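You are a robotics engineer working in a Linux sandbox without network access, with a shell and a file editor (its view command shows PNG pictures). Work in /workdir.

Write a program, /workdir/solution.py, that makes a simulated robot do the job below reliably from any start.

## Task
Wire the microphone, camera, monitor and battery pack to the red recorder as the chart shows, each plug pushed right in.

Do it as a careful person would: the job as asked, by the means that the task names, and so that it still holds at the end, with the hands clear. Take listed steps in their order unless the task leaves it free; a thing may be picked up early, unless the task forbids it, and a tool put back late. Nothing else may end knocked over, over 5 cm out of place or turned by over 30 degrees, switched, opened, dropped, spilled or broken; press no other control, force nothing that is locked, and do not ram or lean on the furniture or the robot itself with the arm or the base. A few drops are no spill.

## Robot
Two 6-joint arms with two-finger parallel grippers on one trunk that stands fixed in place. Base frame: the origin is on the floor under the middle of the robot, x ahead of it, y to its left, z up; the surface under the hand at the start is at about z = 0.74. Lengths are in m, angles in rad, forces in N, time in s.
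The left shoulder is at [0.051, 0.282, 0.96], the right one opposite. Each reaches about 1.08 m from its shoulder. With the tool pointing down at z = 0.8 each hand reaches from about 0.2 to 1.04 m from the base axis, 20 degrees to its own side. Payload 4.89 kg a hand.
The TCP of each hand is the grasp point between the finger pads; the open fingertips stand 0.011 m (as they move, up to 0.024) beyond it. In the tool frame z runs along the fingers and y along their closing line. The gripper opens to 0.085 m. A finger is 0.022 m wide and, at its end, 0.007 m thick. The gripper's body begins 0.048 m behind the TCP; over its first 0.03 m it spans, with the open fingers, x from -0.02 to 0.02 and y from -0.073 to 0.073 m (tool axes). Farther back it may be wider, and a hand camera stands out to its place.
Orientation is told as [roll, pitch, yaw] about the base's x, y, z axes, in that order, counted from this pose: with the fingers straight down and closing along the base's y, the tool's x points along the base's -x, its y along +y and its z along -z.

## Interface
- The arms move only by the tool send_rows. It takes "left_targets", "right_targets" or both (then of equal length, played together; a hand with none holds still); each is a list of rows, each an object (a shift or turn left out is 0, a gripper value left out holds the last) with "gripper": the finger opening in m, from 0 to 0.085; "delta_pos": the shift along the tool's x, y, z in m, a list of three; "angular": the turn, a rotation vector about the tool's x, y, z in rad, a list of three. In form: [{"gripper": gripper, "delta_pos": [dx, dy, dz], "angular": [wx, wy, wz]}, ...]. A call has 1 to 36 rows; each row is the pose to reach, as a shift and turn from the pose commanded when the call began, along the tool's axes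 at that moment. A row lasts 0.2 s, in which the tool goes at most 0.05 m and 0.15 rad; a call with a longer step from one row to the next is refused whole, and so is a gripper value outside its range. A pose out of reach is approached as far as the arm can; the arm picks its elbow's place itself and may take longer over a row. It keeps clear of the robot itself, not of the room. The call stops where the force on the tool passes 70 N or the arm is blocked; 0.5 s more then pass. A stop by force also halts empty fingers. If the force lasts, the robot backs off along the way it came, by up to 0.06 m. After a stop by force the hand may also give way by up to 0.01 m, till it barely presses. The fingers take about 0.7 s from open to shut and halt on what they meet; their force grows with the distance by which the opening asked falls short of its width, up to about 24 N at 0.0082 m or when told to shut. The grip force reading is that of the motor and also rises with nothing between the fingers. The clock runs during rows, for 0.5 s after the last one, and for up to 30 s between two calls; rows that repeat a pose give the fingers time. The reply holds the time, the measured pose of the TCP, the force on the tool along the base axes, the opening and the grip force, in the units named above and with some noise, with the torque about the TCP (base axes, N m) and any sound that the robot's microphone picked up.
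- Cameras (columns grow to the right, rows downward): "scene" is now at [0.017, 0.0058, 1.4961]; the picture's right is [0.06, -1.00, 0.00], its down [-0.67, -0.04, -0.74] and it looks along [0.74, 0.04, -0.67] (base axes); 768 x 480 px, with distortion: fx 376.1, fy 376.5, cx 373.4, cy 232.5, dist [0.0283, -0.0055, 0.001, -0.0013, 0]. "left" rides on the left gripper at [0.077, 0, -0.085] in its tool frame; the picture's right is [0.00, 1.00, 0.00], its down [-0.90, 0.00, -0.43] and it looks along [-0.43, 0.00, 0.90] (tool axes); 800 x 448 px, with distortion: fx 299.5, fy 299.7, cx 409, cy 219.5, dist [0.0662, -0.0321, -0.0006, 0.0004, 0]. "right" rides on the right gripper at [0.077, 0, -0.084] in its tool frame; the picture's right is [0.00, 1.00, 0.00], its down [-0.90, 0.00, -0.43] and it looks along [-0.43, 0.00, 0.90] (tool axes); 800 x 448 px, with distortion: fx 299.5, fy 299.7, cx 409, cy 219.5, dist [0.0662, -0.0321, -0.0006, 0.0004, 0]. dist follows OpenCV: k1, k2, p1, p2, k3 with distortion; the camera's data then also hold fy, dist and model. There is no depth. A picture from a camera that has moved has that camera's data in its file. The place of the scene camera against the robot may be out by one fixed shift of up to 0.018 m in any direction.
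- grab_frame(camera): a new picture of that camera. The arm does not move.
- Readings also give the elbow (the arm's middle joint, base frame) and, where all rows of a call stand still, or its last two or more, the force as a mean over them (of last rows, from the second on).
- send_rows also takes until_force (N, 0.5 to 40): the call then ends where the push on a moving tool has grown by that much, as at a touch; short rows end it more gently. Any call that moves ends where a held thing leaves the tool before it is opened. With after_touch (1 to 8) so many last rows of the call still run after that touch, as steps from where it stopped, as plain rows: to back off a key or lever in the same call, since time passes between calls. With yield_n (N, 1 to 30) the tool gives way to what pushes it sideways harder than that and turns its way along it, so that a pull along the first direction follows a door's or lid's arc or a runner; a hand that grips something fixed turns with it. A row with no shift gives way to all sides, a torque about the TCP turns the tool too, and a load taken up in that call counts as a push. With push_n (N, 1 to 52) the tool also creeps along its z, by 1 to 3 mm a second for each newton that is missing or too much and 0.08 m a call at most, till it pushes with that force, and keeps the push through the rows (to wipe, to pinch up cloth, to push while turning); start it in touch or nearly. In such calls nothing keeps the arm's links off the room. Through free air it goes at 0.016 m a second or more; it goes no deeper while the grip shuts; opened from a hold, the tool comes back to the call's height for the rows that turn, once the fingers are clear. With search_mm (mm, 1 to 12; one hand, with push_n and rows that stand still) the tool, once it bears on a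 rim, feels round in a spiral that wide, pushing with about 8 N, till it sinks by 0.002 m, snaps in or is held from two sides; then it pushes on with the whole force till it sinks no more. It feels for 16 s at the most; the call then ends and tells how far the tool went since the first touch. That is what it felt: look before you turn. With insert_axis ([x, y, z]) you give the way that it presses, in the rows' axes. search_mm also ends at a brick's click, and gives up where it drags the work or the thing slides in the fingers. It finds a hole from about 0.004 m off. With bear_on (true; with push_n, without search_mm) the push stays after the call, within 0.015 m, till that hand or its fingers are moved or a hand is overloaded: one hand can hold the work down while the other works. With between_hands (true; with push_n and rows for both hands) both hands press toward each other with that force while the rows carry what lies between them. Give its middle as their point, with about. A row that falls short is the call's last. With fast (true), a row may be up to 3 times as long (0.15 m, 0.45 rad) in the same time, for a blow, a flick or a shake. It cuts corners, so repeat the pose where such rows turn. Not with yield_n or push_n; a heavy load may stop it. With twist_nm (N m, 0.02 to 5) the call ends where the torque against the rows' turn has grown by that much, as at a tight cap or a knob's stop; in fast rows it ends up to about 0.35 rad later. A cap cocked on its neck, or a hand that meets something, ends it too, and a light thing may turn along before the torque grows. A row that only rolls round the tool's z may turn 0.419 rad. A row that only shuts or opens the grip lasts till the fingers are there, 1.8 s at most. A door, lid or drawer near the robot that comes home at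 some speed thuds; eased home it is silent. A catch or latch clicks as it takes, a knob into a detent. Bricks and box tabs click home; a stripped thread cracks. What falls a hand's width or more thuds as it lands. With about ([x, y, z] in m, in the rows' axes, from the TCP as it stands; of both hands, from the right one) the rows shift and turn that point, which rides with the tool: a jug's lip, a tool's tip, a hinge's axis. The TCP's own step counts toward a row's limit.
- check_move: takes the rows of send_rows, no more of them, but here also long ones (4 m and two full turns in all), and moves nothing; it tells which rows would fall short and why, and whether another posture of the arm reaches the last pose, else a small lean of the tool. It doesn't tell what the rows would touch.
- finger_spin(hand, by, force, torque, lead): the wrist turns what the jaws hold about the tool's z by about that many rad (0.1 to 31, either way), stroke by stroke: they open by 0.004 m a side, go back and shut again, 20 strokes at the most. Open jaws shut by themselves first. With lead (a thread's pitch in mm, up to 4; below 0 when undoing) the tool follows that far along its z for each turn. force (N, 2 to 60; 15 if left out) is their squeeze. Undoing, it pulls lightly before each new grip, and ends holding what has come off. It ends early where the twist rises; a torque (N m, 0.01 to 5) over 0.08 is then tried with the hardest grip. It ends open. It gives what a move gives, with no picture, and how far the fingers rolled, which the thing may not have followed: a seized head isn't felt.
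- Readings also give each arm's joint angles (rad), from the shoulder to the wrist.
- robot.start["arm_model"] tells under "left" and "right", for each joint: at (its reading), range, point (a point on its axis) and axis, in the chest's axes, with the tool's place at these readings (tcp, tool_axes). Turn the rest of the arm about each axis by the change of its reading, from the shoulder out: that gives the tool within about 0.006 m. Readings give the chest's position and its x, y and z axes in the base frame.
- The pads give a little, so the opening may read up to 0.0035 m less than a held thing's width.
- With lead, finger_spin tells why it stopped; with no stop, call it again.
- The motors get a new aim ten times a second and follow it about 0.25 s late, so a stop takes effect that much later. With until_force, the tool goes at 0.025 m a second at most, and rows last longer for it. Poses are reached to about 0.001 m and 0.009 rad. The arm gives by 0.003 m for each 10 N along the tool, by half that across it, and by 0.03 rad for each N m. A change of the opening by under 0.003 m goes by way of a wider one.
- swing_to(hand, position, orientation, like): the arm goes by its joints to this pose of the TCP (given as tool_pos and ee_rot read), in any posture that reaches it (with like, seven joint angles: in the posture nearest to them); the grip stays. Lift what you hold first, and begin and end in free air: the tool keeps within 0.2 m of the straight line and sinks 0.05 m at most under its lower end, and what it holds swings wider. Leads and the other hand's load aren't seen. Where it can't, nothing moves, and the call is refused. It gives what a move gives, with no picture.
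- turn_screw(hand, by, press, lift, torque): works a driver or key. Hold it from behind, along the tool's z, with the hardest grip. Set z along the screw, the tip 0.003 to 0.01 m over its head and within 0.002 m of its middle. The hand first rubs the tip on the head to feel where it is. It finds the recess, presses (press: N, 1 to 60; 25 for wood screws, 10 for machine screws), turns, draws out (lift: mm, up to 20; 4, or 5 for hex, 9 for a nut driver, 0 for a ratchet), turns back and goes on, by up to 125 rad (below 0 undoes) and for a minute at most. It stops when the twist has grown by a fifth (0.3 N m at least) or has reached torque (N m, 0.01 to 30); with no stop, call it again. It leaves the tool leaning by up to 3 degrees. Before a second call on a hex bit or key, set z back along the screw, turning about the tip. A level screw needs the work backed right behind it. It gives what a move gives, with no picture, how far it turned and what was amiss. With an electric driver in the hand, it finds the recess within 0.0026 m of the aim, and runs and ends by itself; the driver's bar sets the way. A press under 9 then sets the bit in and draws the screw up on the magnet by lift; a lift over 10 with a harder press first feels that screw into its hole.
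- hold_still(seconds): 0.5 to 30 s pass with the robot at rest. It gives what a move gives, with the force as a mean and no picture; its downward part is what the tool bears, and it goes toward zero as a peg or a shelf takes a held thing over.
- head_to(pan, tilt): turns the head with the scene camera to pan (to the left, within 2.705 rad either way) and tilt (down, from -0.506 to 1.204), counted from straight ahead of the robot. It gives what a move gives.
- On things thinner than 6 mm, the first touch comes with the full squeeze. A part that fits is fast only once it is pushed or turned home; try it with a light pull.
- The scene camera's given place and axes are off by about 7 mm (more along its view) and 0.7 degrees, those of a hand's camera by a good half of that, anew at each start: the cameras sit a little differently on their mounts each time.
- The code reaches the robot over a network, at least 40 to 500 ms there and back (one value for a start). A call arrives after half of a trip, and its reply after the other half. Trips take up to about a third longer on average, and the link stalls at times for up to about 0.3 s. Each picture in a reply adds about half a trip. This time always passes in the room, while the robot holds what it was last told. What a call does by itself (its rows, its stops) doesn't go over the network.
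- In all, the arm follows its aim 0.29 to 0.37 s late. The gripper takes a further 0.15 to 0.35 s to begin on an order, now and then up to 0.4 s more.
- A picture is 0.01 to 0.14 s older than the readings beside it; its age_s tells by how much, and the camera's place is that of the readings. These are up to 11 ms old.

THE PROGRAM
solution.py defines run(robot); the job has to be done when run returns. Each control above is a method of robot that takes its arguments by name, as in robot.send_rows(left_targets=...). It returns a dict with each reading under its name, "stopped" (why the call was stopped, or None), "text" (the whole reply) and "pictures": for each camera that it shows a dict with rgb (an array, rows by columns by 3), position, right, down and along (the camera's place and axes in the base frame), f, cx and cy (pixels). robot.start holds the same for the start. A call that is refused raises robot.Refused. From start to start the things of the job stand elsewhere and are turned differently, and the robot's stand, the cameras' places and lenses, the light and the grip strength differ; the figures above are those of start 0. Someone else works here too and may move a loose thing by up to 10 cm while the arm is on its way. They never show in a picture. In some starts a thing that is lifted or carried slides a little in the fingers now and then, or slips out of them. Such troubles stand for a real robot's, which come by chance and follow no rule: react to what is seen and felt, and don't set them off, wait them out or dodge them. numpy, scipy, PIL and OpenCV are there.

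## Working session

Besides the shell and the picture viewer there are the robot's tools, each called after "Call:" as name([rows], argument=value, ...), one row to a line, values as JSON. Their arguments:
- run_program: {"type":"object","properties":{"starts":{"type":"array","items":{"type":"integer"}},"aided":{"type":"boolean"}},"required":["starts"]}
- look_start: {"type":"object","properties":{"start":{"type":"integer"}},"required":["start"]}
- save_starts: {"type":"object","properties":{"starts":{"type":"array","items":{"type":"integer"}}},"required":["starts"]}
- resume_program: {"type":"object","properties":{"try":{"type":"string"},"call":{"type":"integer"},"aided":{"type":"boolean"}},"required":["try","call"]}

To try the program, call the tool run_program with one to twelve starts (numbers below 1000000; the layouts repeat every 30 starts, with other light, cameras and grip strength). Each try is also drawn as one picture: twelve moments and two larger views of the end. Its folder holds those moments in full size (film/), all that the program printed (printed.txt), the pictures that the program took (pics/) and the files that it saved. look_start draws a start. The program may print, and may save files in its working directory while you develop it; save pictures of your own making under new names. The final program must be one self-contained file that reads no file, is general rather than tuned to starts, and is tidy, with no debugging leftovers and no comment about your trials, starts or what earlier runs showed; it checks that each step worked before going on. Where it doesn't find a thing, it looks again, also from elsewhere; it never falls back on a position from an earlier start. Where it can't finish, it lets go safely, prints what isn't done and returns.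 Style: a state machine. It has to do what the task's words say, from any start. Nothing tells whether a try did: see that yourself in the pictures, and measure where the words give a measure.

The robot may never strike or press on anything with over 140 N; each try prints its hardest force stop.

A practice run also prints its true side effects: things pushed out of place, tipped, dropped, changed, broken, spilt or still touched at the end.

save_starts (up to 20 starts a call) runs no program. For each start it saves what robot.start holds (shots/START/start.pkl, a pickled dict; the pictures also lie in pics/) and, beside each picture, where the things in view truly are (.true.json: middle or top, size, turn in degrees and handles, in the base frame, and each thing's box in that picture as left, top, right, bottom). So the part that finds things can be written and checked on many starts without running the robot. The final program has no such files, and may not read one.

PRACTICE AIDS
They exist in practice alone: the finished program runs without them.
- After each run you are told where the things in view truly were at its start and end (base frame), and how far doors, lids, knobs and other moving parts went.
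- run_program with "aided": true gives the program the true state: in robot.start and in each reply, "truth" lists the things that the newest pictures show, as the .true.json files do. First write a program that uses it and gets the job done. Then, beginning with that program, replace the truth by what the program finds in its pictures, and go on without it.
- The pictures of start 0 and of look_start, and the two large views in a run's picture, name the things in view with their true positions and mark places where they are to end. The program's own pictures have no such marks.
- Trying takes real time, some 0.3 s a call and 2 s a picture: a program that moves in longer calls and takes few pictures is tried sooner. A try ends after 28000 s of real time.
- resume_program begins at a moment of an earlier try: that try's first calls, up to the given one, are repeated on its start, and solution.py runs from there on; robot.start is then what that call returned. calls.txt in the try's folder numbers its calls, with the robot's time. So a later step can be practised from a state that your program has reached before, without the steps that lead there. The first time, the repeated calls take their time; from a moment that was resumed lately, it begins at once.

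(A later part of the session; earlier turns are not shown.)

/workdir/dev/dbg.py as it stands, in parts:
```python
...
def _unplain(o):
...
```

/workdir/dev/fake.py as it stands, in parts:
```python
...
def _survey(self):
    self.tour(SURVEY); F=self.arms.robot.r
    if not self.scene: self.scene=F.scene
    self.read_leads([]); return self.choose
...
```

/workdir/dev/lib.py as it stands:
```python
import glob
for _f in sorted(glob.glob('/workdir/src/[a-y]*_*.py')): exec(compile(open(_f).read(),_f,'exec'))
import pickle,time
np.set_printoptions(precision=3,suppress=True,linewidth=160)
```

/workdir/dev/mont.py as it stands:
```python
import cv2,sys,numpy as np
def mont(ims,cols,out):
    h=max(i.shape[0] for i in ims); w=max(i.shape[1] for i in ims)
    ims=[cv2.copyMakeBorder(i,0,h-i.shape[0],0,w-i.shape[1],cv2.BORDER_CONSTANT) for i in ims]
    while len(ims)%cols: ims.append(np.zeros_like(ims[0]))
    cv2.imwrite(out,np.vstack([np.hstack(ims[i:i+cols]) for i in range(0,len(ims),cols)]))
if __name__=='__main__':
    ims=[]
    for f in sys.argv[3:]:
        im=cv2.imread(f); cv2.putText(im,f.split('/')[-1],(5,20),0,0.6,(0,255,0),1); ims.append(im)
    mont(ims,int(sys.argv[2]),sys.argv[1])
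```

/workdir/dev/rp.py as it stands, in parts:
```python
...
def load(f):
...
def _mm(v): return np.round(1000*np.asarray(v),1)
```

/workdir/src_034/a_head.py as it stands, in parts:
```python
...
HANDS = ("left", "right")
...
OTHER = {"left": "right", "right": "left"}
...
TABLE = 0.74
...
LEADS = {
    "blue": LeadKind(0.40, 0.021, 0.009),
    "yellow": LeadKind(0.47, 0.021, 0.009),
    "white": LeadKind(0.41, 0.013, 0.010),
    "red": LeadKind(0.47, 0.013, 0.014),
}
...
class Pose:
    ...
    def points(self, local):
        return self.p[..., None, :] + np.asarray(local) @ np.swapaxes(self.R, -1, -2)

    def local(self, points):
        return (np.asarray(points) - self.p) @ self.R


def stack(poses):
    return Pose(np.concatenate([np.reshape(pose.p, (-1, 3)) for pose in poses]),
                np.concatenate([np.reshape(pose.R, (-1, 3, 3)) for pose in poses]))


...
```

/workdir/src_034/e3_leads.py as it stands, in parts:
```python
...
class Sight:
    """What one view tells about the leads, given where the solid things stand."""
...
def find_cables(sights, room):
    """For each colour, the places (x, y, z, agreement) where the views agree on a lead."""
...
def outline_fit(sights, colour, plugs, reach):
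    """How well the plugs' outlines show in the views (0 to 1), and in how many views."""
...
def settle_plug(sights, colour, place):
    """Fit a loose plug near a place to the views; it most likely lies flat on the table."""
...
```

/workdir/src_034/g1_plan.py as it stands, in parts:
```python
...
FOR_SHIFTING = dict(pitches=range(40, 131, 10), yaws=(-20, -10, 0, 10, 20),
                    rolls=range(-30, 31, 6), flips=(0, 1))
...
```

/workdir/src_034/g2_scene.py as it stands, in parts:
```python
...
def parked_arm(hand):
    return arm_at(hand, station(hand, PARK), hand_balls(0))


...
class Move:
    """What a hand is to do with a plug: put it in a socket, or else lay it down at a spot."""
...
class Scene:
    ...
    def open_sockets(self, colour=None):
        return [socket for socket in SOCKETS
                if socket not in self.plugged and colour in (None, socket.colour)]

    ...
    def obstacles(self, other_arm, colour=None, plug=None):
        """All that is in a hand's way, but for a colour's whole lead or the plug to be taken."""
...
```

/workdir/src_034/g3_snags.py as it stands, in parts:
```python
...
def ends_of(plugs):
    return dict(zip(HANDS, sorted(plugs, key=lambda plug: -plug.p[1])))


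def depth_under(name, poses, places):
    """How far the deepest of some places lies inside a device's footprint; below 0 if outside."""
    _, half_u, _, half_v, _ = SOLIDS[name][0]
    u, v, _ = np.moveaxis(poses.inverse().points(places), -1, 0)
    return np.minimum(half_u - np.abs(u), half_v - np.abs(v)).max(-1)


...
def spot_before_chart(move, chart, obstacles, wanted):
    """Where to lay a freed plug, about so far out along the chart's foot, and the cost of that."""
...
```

View /workdir/view/a.png

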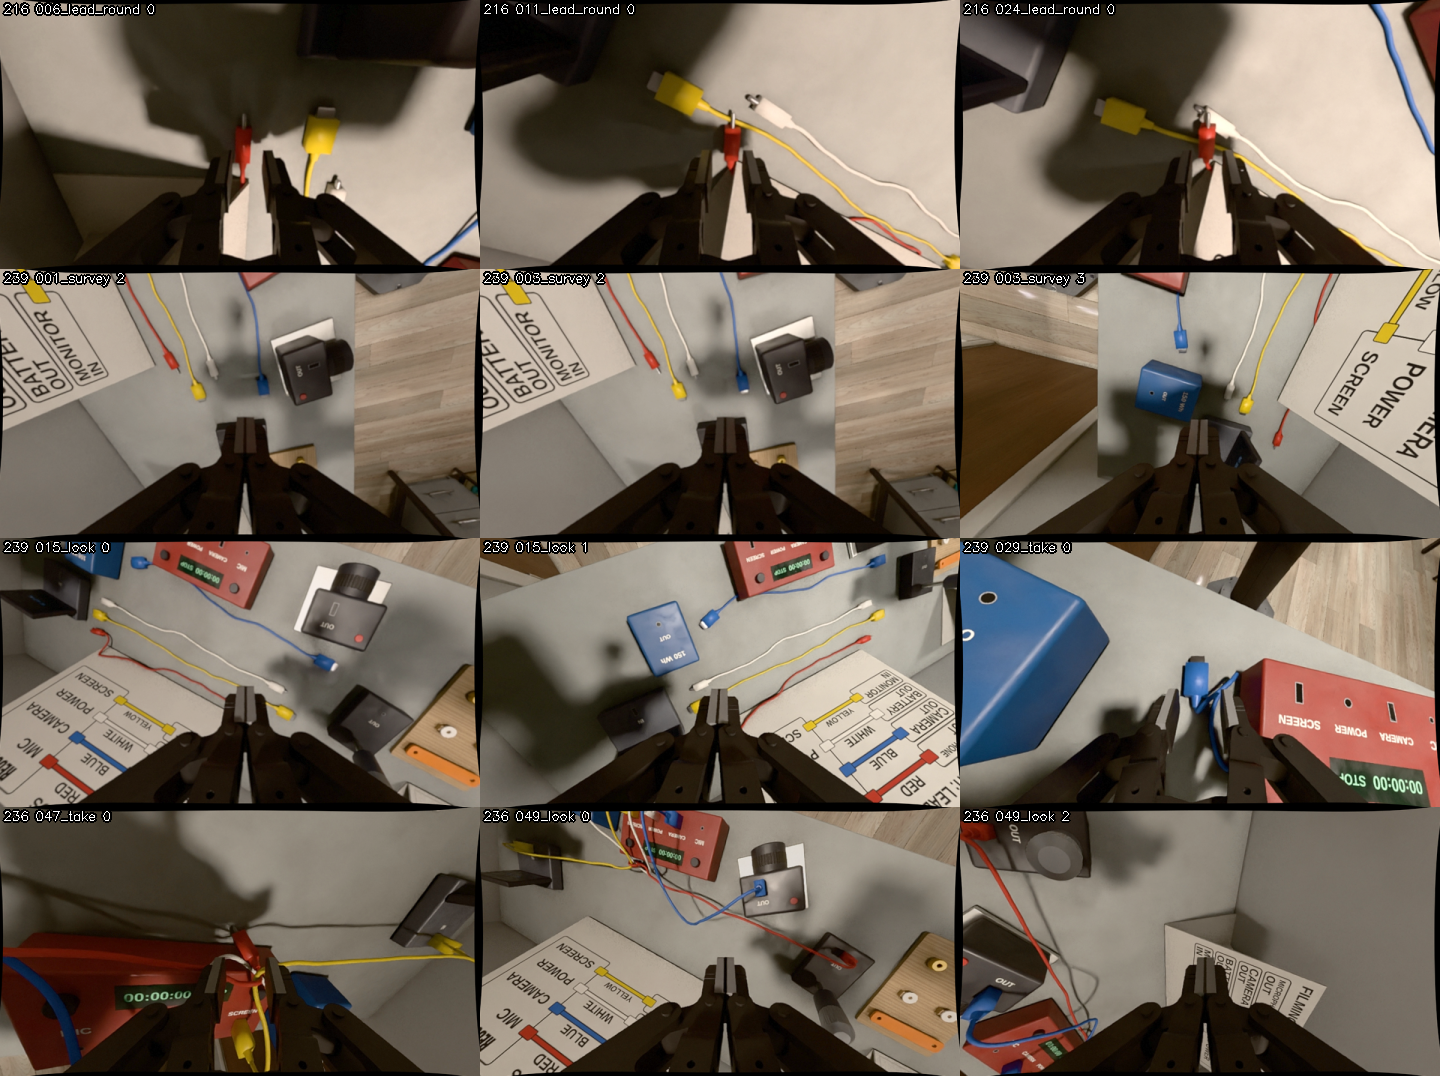

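```bash
cd /workdir; sed -n 1,215p src/e3_leads.py; cat dev/rp.py | head -30; grep -E "^   red|snags|^== (survey|draw|lay)" runs/034_start236/log.txt | head -18 | cut -c1-170; grep -E "^   red" runs/034_start223/log.txt | head -3 | cut -c1-170
```

```text
# ------------------------------------------------------------ finding the leads

# Things against which a lead of a colour cannot be told apart.
CAMOUFLAGE = {"red": ("recorder", "chart", "neighbours"), "blue": ("battery", "chart", "neighbours"),
              "yellow": ("chart", "neighbours"), "white": ("plate", "chart", "neighbours")}
VOXEL = 0.003
TINT_UNIT = 400   # tints are stored as whole numbers
PLUG_FIT = {"red": 0.47, "blue": 0.45, "yellow": 0.45, "white": 0.52}


def ray_lengths(origin, rays, solids):
    """How far each ray goes before it meets one of the boxes."""
    lengths = np.full(rays.shape[:-1], 9.0)
    for pose, half in solids:
        start, inverse = pose.local(origin), 1 / (rays @ pose.R + 1e-9)
        middle, spread = -start * inverse, half * np.abs(inverse)
        enter, leave = (middle - spread).max(-1), (middle + spread).min(-1)
        lengths = np.where((enter < leave) & (enter > 0), np.minimum(lengths, enter), lengths)
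    return lengths


def surround(rgb, view, rays):
    """The white tint that is left where all light things as narrow as a plug are taken away."""
    depth = (view.camera.p[2] - TABLE) / np.maximum(-rays[..., 2], 0.1) * (rays @ view.camera.R[:, 2])
    width = cv2.resize(np.float32(0.02 * view.K[0, 0] / np.maximum(depth, 0.05)), view.size)
    brightest = blur(np.maximum.reduce(cv2.split(rgb)), 1.0)
    brightest = around = cv2.morphologyEx(brightest, cv2.MORPH_CLOSE, np.ones((7, 7)))
    for least, size in ((0, 13), (13, 19), (19, 27), (27, 39), (39, 55)):
        opened = cv2.morphologyEx(brightest, cv2.MORPH_OPEN, np.ones((size, size)))
        around = np.where(width > least, opened, around)
    return tint(cv2.merge([around] * 3), "white")


class Sight:
    """What one view tells about the leads, given where the solid things stand."""

    def __init__(self, view, room):
        def enlarged(image):
            return cv2.resize(cv2.erode(np.float32(image), np.ones((2, 2))), view.size,
                              interpolation=cv2.INTER_NEAREST)

        self.view, rgb, rays = view, view.rgb, view.rays(4)
        lengths = {name: ray_lengths(view.camera.p, rays, solids)
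                   for name, solids in room.solids().items()}
        free = np.minimum.reduce(list(lengths.values()))
        self.depth = enlarged(free * (rays @ view.camera.R[:, 2]) + 0.01) * view.clear
        self.tints, votes = {}, []
        for colour in LEADS:
            backdrop = np.minimum.reduce([lengths[name] for name in CAMOUFLAGE[colour]])
            plain = view.clear * enlarged((backdrop > free) | (free == 9))
            share = tint(rgb, colour)
            self.tints[colour] = np.int16(TINT_UNIT * np.maximum(share, 0))
            if colour == "white":
                share -= surround(rgb, view, rays)
            votes.append(np.uint8(plain * (1 + 20 * ramp(share, 0.3, 1.1))))
        # One layer a colour: 0 where the view cannot tell, else from 1 (no) to 21 (yes).
        self.votes = cv2.merge(votes)

    def sample(self, colour, points):
        """A colour's tint at points in space, and whether the view can tell it there."""
        pixels, depth = self.view.project(points)
        pixels = np.float32(pixels).reshape(-1, points.shape[-2], 2)
        values = cv2.remap(self.tints[colour], pixels, None, cv2.INTER_LINEAR) / TINT_UNIT
        votes = cv2.remap(self.votes, pixels, None, cv2.INTER_NEAREST)[..., list(LEADS).index(colour)]
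        free = cv2.remap(self.depth, pixels, None, cv2.INTER_NEAREST) * (votes > 0)
        return values.reshape(depth.shape), (depth > 0.03) & (depth < free.reshape(depth.shape))

    def support(self, colour, points):
        """1 where the view shows a lead at points in space, below 0 where it shows none."""
        pixels, depth = self.view.project(points)
        values, votes, free = (cv2.remap(image, np.float32(pixels)[:, None], None, cv2.INTER_NEAREST)[:, 0]
                               for image in (self.tints[colour], self.votes, self.depth))
        votes = votes[:, list(LEADS).index(colour)]
        unsure = 0.3 if colour == "white" else 0.6 * ramp(values / TINT_UNIT, 0.3, 1.1)
        return (np.where(votes > 0, (votes - 1.0) / 16, unsure) - 0.3) * (depth > 0.03) * (depth < free)


def find_cables(sights, room):
    """For each colour, the places (x, y, z, agreement) where the views agree on a lead."""
    corner, shape, places = room.chart.p + [-0.47, -0.54, 0.002], (200, 335), []
    for layer in range(85):
        plane = Pose(corner + layer * VOXEL * UP, np.eye(3))
        votes, voters = np.zeros((2, *shape[::-1], len(LEADS)), np.uint8)
        for sight in sights:
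            homography = sight.view.homography(plane, VOXEL)
            vote, _ = lay(sight.votes, homography, shape, cv2.INTER_NEAREST)
            free, depth = lay(sight.depth, homography, shape, cv2.INTER_NEAREST)
            vote = cv2.copyTo(vote, np.uint8((depth > 0.03) & (depth < free)))
            votes += vote
            voters += vote > 0
        agreement = (votes - voters) / np.float32(20) / np.maximum(voters, 3)
        j, i, colour = np.nonzero(agreement > 0.5)
        places.append(np.column_stack([plane.p + VOXEL * np.column_stack([i, j, 0 * i]),
                                       agreement[j, i, colour], colour]))
    places = np.concatenate(places)
    places = places[Obstacles(room.boxes()).clearance(places[:, None, :3], 0, table=False) > 0.002]
    return {colour: places[places[:, 4] == k, :4] for k, colour in enumerate(LEADS)}


def follow_lead(sights, room, colour, start, end):
    """The score and the places of the likeliest course of a cable from one plug to the other."""
    rng, solids, step = np.random.default_rng(0), Obstacles(room.boxes()), 0.012
    paths, scores = start.points([(0, 0, -0.015), (0, 0, -0.015 - step)])[None], np.zeros(1)
    for left in np.arange(LEADS[colour].length - 2 * step, 0, -step):
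        stem = min(left, 0.03)
        goal = end.p - (0.015 + stem) * end.R[:, 2]
        parents = np.arange(8000) % len(paths)
        before = unit(paths[parents, -1] - paths[parents, -2])
        heading = unit(before + rng.choice((0.08, 0.25), (8000, 1)) * rng.standard_normal((8000, 3)))
        places = paths[parents, -1] + step * heading
        scores = scores[parents] + sum(sight.support(colour, places) for sight in sights)
        scores -= 4 * np.sum((heading - before) ** 2, 1)
        scores += 300 * np.minimum(solids.clearance(places[:, None], 0), 0)
        outlook = scores - 300 * np.maximum(distance(places, goal) - (left - stem), 0)
        order = np.argsort(-outlook)
        _, first = np.unique(np.round(places[order] / 0.005) @ [1, 1e3, 1e6], return_index=True)
        kept = order[np.sort(first)[:500]]
        paths, scores = np.concatenate([paths[parents[kept]], places[kept, None]], 1), scores[kept]
    return outlook.max(), np.linspace(paths[0, :-1], paths[0, 1:], 3, endpoint=False).reshape(-1, 3)


def run_lengths(places):
    """For each place, how far the unbroken run of places stretches that it belongs to."""
    cells, cell_of = np.unique(np.round(places[:, :3] / 0.006), axis=0, return_inverse=True)
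    tree = cKDTree(cells)
    count, run_of = connected_components(tree.sparse_distance_matrix(tree, 2.1))
    lengths = [0.006 * np.linalg.norm(np.ptp(cells[run_of == run], axis=0)) for run in range(count)]
    return np.array(lengths)[run_of[cell_of]]


def outline(kind, plugs, eye):
    """Points on the outlines of plugs as seen from an eye, outward directions, and lengths."""
    view = unit((plugs.inverse() @ Pose(eye, np.eye(3))).p)[:, None, :]
    rounding = 0.004
    body = np.array([THICK / 2 - rounding, kind.width / 2 - rounding, BODY / 2])
    steps = {0: (-1, 1), 1: (-1, 0, 1) if kind.flat else (-1, 1), 2: (-0.84, -0.42, 0, 0.42, 0.84)}
    edges = [(axis, side, step, 1) for axis in range(3) for side in (-1, 1) for step in steps[axis]]
    edges += [(2, side, step, 0) for side in (-1, 1) for step in (-1.25, -1.55, -1.85)]
    axis, side, step, on_body = np.array(edges).T[..., None]
    along = np.eye(3)[np.int32(axis[:, 0])]
    normal = side * np.cross(view, along)
    share = np.linalg.norm(normal, axis=-1, keepdims=True) + 1e-9
    normal = normal / share
    points = along * step * body + (1 - along) * np.tanh(30 * normal) * body * on_body
    points += normal * [1, 1, 0] * np.where(on_body, rounding, 0.003)
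    turned = np.swapaxes(plugs.R, 1, 2)
    return plugs.p[:, None] + points @ turned, normal @ turned, share[..., 0]


def outline_fit(sights, colour, plugs, reach):
    """How well the plugs' outlines show in the views (0 to 1), and in how many views."""
    total = weights = views = 0
    for sight in sights:
        points, normals, lengths = outline(LEADS[colour], plugs, sight.view.camera.p)
        inner, inner_seen = sight.sample(colour, points - reach * normals)
        outer, outer_seen = sight.sample(colour, points + reach * normals)
        seen = lengths * inner_seen * outer_seen / lengths.sum(1, keepdims=True)
        nearness = 1 / np.linalg.norm(plugs.p - sight.view.camera.p, axis=1)
        total = total + nearness * np.sum(seen * np.tanh(inner - outer), 1)
        weights = weights + nearness * (0.7 * seen.sum(1) + 0.3 * (seen.sum(1) > 0))
        views = views + seen.sum(1)
    return total / (weights + 1), views


def lowest_point(kind, plugs):
    return plugs.p[..., 2] - np.abs(plugs.R[..., 2, :]) @ [THICK / 2, kind.width / 2, BODY / 2]


def improve(score, poses, spread, sizes):
    """The best pose near the given ones, by drawing ever closer round the best so far.

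    The spread is in the poses' own axes: three shifts and three turns.
    """
    rng = np.random.default_rng(0)
    for size in sizes:
        best = poses[np.argsort(-score(poses, size))[:8]]
        steps = size * np.array(spread) * rng.standard_normal((160, 6)) * (rng.random((160, 6)) < 0.6)
        steps = Pose(steps[:, :3], Rotation.from_rotvec(steps[:, 3:]).as_matrix())
        poses = stack([best, best[np.arange(160) % len(best.p)] @ steps])
    return poses[np.argmax(score(poses, size))]


def settle_plug(sights, colour, place):
    """Fit a loose plug near a place to the views; it most likely lies flat on the table."""
    kind = LEADS[colour]

    def score(plugs, size):
        height = lowest_point(kind, plugs) - TABLE
        tilt = np.hypot(plugs.R[:, 2, 2], plugs.R[:, 2, 1] * plugs.R[:, 2, 0])
        doubt = np.tanh(tilt / 0.15) + np.tanh(np.maximum(height, 0) / 0.003)
        return (outline_fit(sights, colour, plugs, 0.0012 + 0.002 * size)[0]
                - (0.08 if colour == "white" else 0.03) * doubt + 30 * np.minimum(height, 0))

    yaw, pitch, roll, slide = combinations(np.radians(range(0, 360, 15)), (-1, -0.5, 0, 0.5, 1),
                                           (0, np.pi / 2)[:1 + kind.flat], (-0.003, 0.003))
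    R = turn(UP, yaw) @ turn(LEFT, pitch) @ frame(AHEAD, UP) @ turn(UP, roll)
    raised = Pose(place + slide[:, None] * R[..., 2], R)
    lying = raised[pitch == 0]
    lying = lying.shifted(np.outer(TABLE - lowest_point(kind, lying), UP))
    spread = (0.003, 0.003, 0.003, 0.15, 0.15, 0.3 * kind.flat)
    rough = improve(score, stack([raised, lying]), spread, (1, 0.8, 0.6, 0.5))
    slide, flip = combinations(np.arange(-0.012, 0.0121, 0.002), (0, np.pi))
    either_way = rough @ Pose(np.outer(slide, UP), turn(AHEAD, flip))
    plug = improve(score, either_way, spread, np.geomspace(0.6, 0.1, 9))
    height = lowest_point(kind, plug) - TABLE
    return plug.shifted(-height * UP) if height < 0.0035 else plug


def find_plugs(sights, colour, places, wanted):
    """The loose plugs of a lead: where it is thickest, and the views show a plug's outline."""
    tree, found = cKDTree(places[:, :3]), []
    # A plug most likely lies low; a white patch with no cable to it may be anything.
    doubt = 0.08 * ramp(places[:, 2] - TABLE, 0.02, 0.07)
    if colour == "white":
        doubt = 2 * doubt + 0.15 * ramp(-run_lengths(places), -0.11, -0.05)
# after lib.py: replay of saved states
import glob,sys,re; sys.path.insert(0,'/workdir/dev')
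from mont import mont
_ALL=[s for p in WIRING.values() for s in p]; RELIEF=0.01; _src=open('/workdir/dev/dbg.py').read(); exec(_src[_src.index('def _plain'):_src.index('class _Robot')])
class _R: pass
def load(f):
    d=pickle.load(open(f,'rb')); b,a=_unplain(d['before']),_unplain(d['after']); V=[]
    for cam,p,rd,tr in d['pics']:
        p=dict(p); p['rgb']=cv2.imdecode(p['rgb'],1); ro=_R(); ro.start=rd; A=Arms(ro); balls=[]
        for h in HANDS:
            c,rad,_=arm_balls(h,stack([A.pose(h)]),hand_balls(A.opening(h)) if h!=cam else np.zeros((0,4))); balls.append(np.column_stack([c[0],rad]))
        v=View(cam,p,A.pose(cam),A.opening(cam),np.concatenate(balls)); v.truth=tr or []; v.reading=rd
        V.append(v.calibrate(a['mounts'][cam]) if a['mounts'] else v)
    return b,a,V
def bgr(v,g=0.75): return np.ascontiguousarray((255*(v.raw/255.)**g).astype(np.uint8)[...,::-1])
def wire(img,v,plug,kind,col=(0,255,0),k=1,o=(0,0)):
    c=np.array(list(itertools.product((-1,1),repeat=3)))*[THICK/2,kind.width/2,BODY/2]
    q=(v.project(plug.points(c))[0]+0.5-o)*k-0.5
    for i,j in itertools.combinations(range(8),2):
        if bin(i^j).count('1')==1: cv2.line(img,tuple(np.int32(q[i]*16)),tuple(np.int32(q[j]*16)),col,1,cv2.LINE_AA,4)
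    t=(v.project(plug.points([(0,0,BODY/2),(0,0,BODY/2+kind.tip)]))[0]+0.5-o)*k-0.5
    cv2.line(img,tuple(np.int32(t[0]*16)),tuple(np.int32(t[1]*16)),col,1,cv2.LINE_AA,4)
def txt(img,s): cv2.putText(img,s,(3,13),0,0.42,(0,0,0),3); cv2.putText(img,s,(3,13),0,0.42,(255,255,255),1); return img

def _mm(v): return np.round(1000*np.asarray(v),1)
== survey (call 0)
   red 1933 in 0 [([1050.0, 247.0, 747.0], 1, 0, ''), ([1056.0, -265.0, 747.0], 1, 0, '')]
   snags [('red', 'chart', array([210. , 210. ,  52.2,  41.4]))]
== draw_out (call 71)
== lay_down (call 102)
== survey (call 108)
   red 2474 in 0 [([967.0, -147.0, 746.0], 0, 0, ''), ([1040.0, 226.0, 746.0], 0, 0, '')]
   red 1672 in 0 [([968.0, -147.0, 746.0], 0, 0, ''), ([1041.0, 226.0, 747.0], 0, 0, '')]
   red 1552 in 0 [([968.0, -147.0, 747.0], 0, 0, ''), ([1041.0, 226.0, 746.0], 0, 0, '')]
== lay_down (call 202)
   red 1561 in 0 [([1041.0, 225.0, 747.0], 0, 0, ''), ([968.0, -147.0, 747.0], 0, 0, '')]
   red 1544 in 0 [([1041.0, 226.0, 746.0], 0, 0, ''), ([968.0, -147.0, 747.0], 0, 0, '')]
   red 1541 in 0 [([968.0, -147.0, 746.0], 0, 0, ''), ([1040.0, 220.0, 746.0], 0, 0, '')]
   red 911 in 0 [([968.0, 37.0, 746.0], 0, 0, '')]
   red 1090 in 0 [([960.0, -129.0, 747.0], 0, 1, ''), ([865.0, -151.0, 747.0], 1, 0, '')]
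   red 1443 in 1 [([869.0, -65.0, 774.0], -76, 1, '')]
   red 1458 in 1 [([868.0, -86.0, 768.0], -71, 4, '')]
   red 1304 in 1 [([868.0, -86.0, 767.0], -69, -1, '')]
   red 3204 in 0 [([1039.0, 245.0, 746.0], 0, 0, ''), ([1056.0, -270.0, 747.0], 0, 0, '')]
   red 2152 in 0 [([1026.0, -266.0, 753.0], 1, 1, ''), ([1055.0, 212.0, 748.0], -3, -3, '')]
   red 1306 in 0 [([1029.0, -272.0, 747.0], -2, 1, ''), ([1055.0, 211.0, 747.0], 0, -1, '')]
```

```bash
cd /workdir; sed -n 215,263p src/e3_leads.py; cat > /tmp/t1.py <<'E'
exec(open('dev/lib.py').read()); exec(open('dev/rp.py').read())
for s,n in ((236,'006'),(223,'005')):
    f=glob.glob(f'runs/034_start{s}/{n}_*.pkl')[0]; scene=_unplain(pickle.load(open(f,'rb'))['after'])['scene']; colour='red'
    chart, span = scene.room.chart, LEADS[colour].length + 0.04
    ends = ends_of(scene.loose[colour]); print(f,{h:(_mm(chart.local(p.p)),p.R[:,2].round(2)) for h,p in ends.items()})
    for hand in HANDS:
        other_arm = parked_arm(OTHER[hand])
        grasps = scene.grasps(hand, colour, ends[hand], other_arm, 80, FOR_SHIFTING)
        moves = [Move(hand, colour, ends[hand], grasps[k], grasps.cost[k]) for k in np.argsort(grasps.cost)[:60:3]]
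        wanted = min(span - abs(chart.local(ends[OTHER[hand]].p)[0]), span / 2 + 0.02)
        print(hand,[(round(m.cost),round(spot_before_chart(m, chart, scene.obstacles(other_arm, colour), wanted)[0])) for m in moves])
b,a,V=load('runs/034_start221/006_survey.pkl'); sc=a['scene']; S=[Sight(v,sc.room) for v in V]; ch=sc.room.chart
pl=find_cables(S,sc.room)['red']; L=ch.local(pl[:,:3]); m=(L[:,0]>0.05)&(L[:,1]>-0.06); print(len(pl),m.sum(), np.unique(np.round(L[m]*200)*5,axis=0)[::3].astype(int).tolist())
for u in (0.11,0.125,0.14):
    p=settle_plug(S,'red',ch.points([(u,-0.012,0.009)])[0]); print(_mm(ch.local(p.p)),(p.R[:,2]@ch.R).round(2),outline_fit(S,'red',stack([p]),0.0015))
E
python3 /tmp/t1.py
```

```text
        doubt = 2 * doubt + 0.15 * ramp(-run_lengths(places), -0.11, -0.05)
    bulk = np.array([np.sum(places[near, 3] ** 3)
                     for near in tree.query_ball_point(places[:, :3], 0.0095)])
    bulk = bulk * (1 - 3 * doubt) * (places[:, 2] < TABLE + 0.13)
    for _ in range(6 * wanted + 2):
        if sum(margin > 0.1 for margin, _ in found) >= wanted or bulk.max(initial=0) < 5:
            break
        place, its_doubt = places[np.argmax(bulk), :3], doubt[np.argmax(bulk)]
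        near = [sight for sight in sights if sight.sample(colour, place[None])[1][0]]
        plug = settle_plug(near, colour, place)
        (fit,), (count,) = outline_fit(near, colour, stack([plug]), 0.0018)
        margin = fit - PLUG_FIT[colour] - its_doubt - 0.05 * max(2.5 - count, 0)
        rivals = [other for other in found if np.linalg.norm(other[1].p - plug.p) < 0.013]
        if margin > max((other[0] for other in rivals), default=0):
            found = [other for other in found if not any(other is rival for rival in rivals)]
            found.append((margin, plug))
        if margin > 0.1:
            bulk[tree.query_ball_point(plug.p, 0.022)] = 0
        bulk[tree.query_ball_point(place, 0.016)] = 0
    return [plug for _, plug in sorted(found, key=lambda other: -other[0])[:wanted]]


def confirm_plug(sight, colour, plug):
    """A plug's pose, corrected by a close view, or None if it is not there."""
    sideways, best = unit(np.cross(UP, plug.R[:, 2]) + 1e-6 * LEFT), plug
    for size in (1, 0.5, 0.2):
        shift, slide, yaw = size * combinations(*(np.linspace(-x, x, 7) for x in (0.005, 0.006, 0.12)))
        plugs = Pose(best.p + np.outer(shift, sideways) + np.outer(slide, plug.R[:, 2]),
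                     turn(UP, yaw) @ best.R)
        fits = outline_fit([sight], colour, plugs, 0.001 + 0.002 * size)[0]
        best = plugs[np.argmax(fits - 20 * np.abs(plug.local(plugs.p)[:, 2]))]
    (fit,), (seen,) = outline_fit([sight], colour, stack([best]), 0.0018)
    if seen < 0.7:
        return plug
    return best if fit > 0.45 else None


def trace_cable(places, plug):
    """Poses along the cable behind a plug, with z toward the plug."""
    line = list(plug.points([(0, 0, -0.015), (0, 0, -0.03)]))
    for _ in range(6):
        near = places[distance(places, line[-1] + 0.016 * unit(line[-1] - line[-2])) < 0.011]
        if not len(near):
            break
        x, y, z = near.mean(0)
        line.append(np.array([x, y, z if z > TABLE + 0.01 else TABLE + CABLE / 2]))
    return [Pose(here, frame(before - after, UP)) for before, here, after in zip(line[1:], line[2:], line[3:])]


runs/034_start236/006_survey.pkl {'left': (array([-232.6,  -17.5,    6.5]), array([-0.1,  1. ,  0. ])), 'right': (array([141.3, -84.5,   6.5]), array([0.47, 0.88, 0.  ]))}
left [(10, 1), (11, 3), (12, 2), (12, 3), (13, 3), (14, 1), (15, 1), (15, 0), (15, 2), (16, 3), (16, 4), (16, 2), (17, 1), (18, 0), (18, 1), (19, 2), (19, 0), (20, 1), (21, 1), (21, 1)]
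right [(1, 88207), (2, 88207), (3, 88207), (3, 88207), (4, 88207), (4, 88207), (4, 88207), (5, 88207), (5, 88207), (5, 88208), (5, 88206), (6, 88206), (6, 88207), (6, 63365), (7, 88209), (7, 88206), (7, 88207), (7, 88206), (7, 70335), (8, 88207)]
runs/034_start223/005_survey.pkl {'left': (array([-224.9,    1.6,    7.7]), array([ 0.21,  0.98, -0.05])), 'right': (array([252.9, -27.6,  13.4]), array([-0.03, -1.  ,  0.02]))}
left [(35, 4), (152, 5), (177, 3), (181, 4), (182, 5), (195, 3), (205, 5), (211, 5), (212, 6), (217, 4), (260, 6), (265, 3), (283, 5), (288, 3), (291, 3), (294, 4), (313, 107), (319, 3), (342, 5), (349, 8)]
right [(9, 1), (11, 3), (12, 1), (12, 1), (13, 1), (13, 2), (14, 1), (16, 2), (16, 1), (17, 2), (18, 1), (18, 0), (19, 3), (19, 1), (19, 1), (20, 3), (20, 1), (21, 0), (22, 0), (25, 1)]
1917 480 [[50, -30, 30], [65, -20, 15], [65, -10, 10], [70, -20, 25], [70, -10, 15], [75, -40, 50], [75, -20, 20], [75, -15, 15], [75, -10, 15], [75, -5, 10], [80, -40, 45], [80, -30, 25], [80, -20, 20], [80, -15, 10], [80, -10, 0], [80, -5, 0], [85, -45, 55], [85, -35, 45], [85, -20, 20], [85, -15, 10], [85, -10, 0], [85, -5, 0], [90, -40, 50], [90, -30, 30], [90, -25, 25], [90, -20, 20], [90, -15, 15], [90, -10, 5], [90, -5, 0], [90, 0, 0], [95, -35, 45], [95, -25, 25], [95, -20, 25], [95, -15, 20], [95, -10, 10], [95, -5, 10], [100, -35, 45], [100, -25, 25], [100, -20, 25], [100, -10, 0], [100, -5, 0], [105, -30, 30], [105, -25, 25], [105, -15, 15], [105, -5, 5], [110, -30, 35], [115, -40, 45], [120, -25, 30], [130, -45, 55], [135, -15, 15], [140, -25, 30], [140, -15, 10], [140, -5, 5], [145, -20, 20], [145, -15, 15], [145, -10, 10], [145, -5, 10], [150, -30, 35], [150, -20, 15], [150, -15, 10], [150, -10, 0], [150, -5, 0], [155, -30, 30], [155, -15, 10], [155, -10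, 5], [155, -5, 5], [160, -25, 25], [160, -15, 10], [160, -10, 5], [160, -5, 5], [165, -30, 40], [165, -20, 15], [165, -15, 10], [165, -10, 0], [165, -5, 0], [170, -15, 15], [170, -5, 0], [175, -10, 10]]
[90.7 -3.7  6.6] [-0.97 -0.25  0.  ] (array([0.381]), array([2.02]))
[143.8  -1.    7. ] [-0.93  0.38 -0.03] (array([0.317]), array([2.302]))
[145.4  -5.9  11.6] [-0.93 -0.03  0.37] (array([0.38]), array([2.388]))
```

```bash
cd /workdir; cat > /tmp/t2.py <<'E'
exec(open('dev/lib.py').read()); exec(open('dev/rp.py').read())
for s in (219,222,227,229,239,223):
    out=[]
    for f in sorted(glob.glob(f'runs/034_start{s}/0*_survey.pkl')+glob.glob(f'runs/034_start{s}/0*_look.pkl'))[1:]:
        sc=_unplain(pickle.load(open(f,'rb'))['after'])['scene']; ch=sc.room.chart
        if len(sc.open_sockets('red'))==0: break
        t=' '.join(f"({1000*ch.local(p.p)[0]:.0f},{1000*ch.local(p.p)[1]:.0f},h{np.degrees(np.arctan2(-(p.R[:,2]@ch.R)[1],np.sign(ch.local(p.p)[0])*(p.R[:,2]@ch.R)[0])):.0f})" for p in sorted(sc.loose['red'],key=lambda p:-p.p[1]))
        if not out or t[:-4]!=out[-1][4:-4]: out.append(f[-14:].split('_')[0][-3:]+' '+t)
    print(s,' | '.join(out)[:520])
for s,name in ((216,'recorder'),(218,'battery'),(239,'recorder')):
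    sc=_unplain(pickle.load(open(f'runs/034_start{s}/003_survey.pkl','rb'))['after'])['scene']; P=sc.room.devices[name]; c=sc.cables['blue']; c=c[c[:,2]<TABLE+0.007]
    d=np.array([depth_under(name,P,x[None]) for x in c]); print(s,np.sort(d)[::-1][[0,3,10,30]].round(4))
E
python3 /tmp/t2.py; awk '/^== /{s=$2} /^[0-9]+ t[0-9]+/{t=substr($2,2)+0; T[s]+=t-l; l=t} END{for(k in T) printf "%s %d; ",k,T[k]; print ""}' runs/034_start219/log.txt
```

```text
219 006 (-237,-45,h-13) (93,-132,h77) | 010 (-121,-59,h-6) (259,-15,h12) | 014 (-244,-22,h-18) (133,-45,h54) | 019 (-245,-21,h-19) (133,-45,h56) | 024 (-245,-21,h-18) (133,-45,h54) | 029 (-245,-21,h-17) (133,-45,h54) | 034 (-244,-23,h-20) (131,-46,h55) | 043 (-244,-23,h-21) (131,-46,h54) | 048 (-244,-23,h-20) (131,-46,h54) | 053 (-178,-83,h96) | 057 (-185,-88,h106)
222 005 (-267,-97,h19) (140,-48,h5) | 009 (-261,-12,h-13) (143,-33,h6) | 013 (-175,-9,h-19) (250,-12,h-1) | 017 (-253,-10,h-8) (186,-13,h-0) | 022 (-252,-10,h-9) (186,-14,h0) | 027 (-252,-10,h-11) (185,-13,h-1) | 032 (-253,-10,h-9) (185,-13,h-1) | 037 (-225,-12,h-17) (187,-14,h-2) | 042 (-226,-12,h-18) (186,-14,h-1) | 047 (-226,-12,h-19) (186,-13,h-1) | 052 (-53,-52,h-165)
227 006 (-268,-30,h-38) (92,-86,h8) | 010 (-146,-47,h-27) (230,-40,h32) | 014 (-279,-17,h-5) (100,-41,h49) | 019 (-280,-17,h-5) (100,-41,h50) | 024 (-279,-17,h-4) (101,-41,h49) | 029 (-279,-17,h-4) (100,-41,h49) | 034 (-279,-16,h-5) (100,-41,h49) | 039 (-279,-17,h-5) (100,-40,h49) | 044 (-279,-17,h-5) (100,-41,h49) | 054 (-51,-54,h136)
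229 006 (-257,-19,h-15) (115,-72,h-32) | 010 (-107,-40,h-18) (255,-17,h-2) | 014 (-249,-17,h-3) | 049 (-117,-63,h101) | 054 (-124,-63,h128) | 058 (-122,-62,h132)
239 003 (-209,-32,h7) (300,43,h-12) | 007 (-202,-44,h-3) (245,-23,h-2) | 011 (-270,-19,h-3) (187,-57,h0) | 015 (-223,-22,h-4) (237,-25,h-7) | 019 (-223,-22,h-4) (238,-25,h-8) | 023 (-223,-22,h-5) (238,-25,h-7) | 027 (-223,-22,h-6) (239,-25,h-8) | 031 (-224,-22,h-5) (239,-25,h-8) | 035 (-223,-22,h-5) (238,-25,h-8) | 039 (-224,-22,h-4) (238,-25,h-8) | 043 (-223,-22,h-5) (239,-25,h-8) | 051 (-223,-22,h-4) (238,-25,h-6) | 055 (-223,-22,h-5) (238,-26,h-6) | 059 (-223,-22,h-5) (239,-25,h-7) | 073 (-223,-22,h-4) (238,-25,h-7)
223 005 (-225,2,h-12) (253,-28,h2) | 010 (-224,1,h-10) (259,-24,h-5) | 015 (-225,2,h-11) (259,-24,h-4) | 020 (-224,2,h-6) (259,-25,h-3) | 024 (-224,2,h-5) (259,-25,h-4) | 029 (-224,2,h-8) (261,-26,h-13) | 037 (-224,2,h-9) (258,-25,h-3) | 042 (-224,2,h-8) (259,-25,h-4) | 047 (-169,-61,h-70)
216 [-0.007 -0.007 -0.01  -0.014]
218 [-0.019 -0.02  -0.023 -0.029]
239 [-0.003 -0.006 -0.009 -0.016]
insert 113; lead_round 67; survey 44; finish 11; hold_chart 11; let_go 171; draw_out 84; lay_down 63; take_caught 30; take 370; recover 24; aim 162; look 145; 
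```

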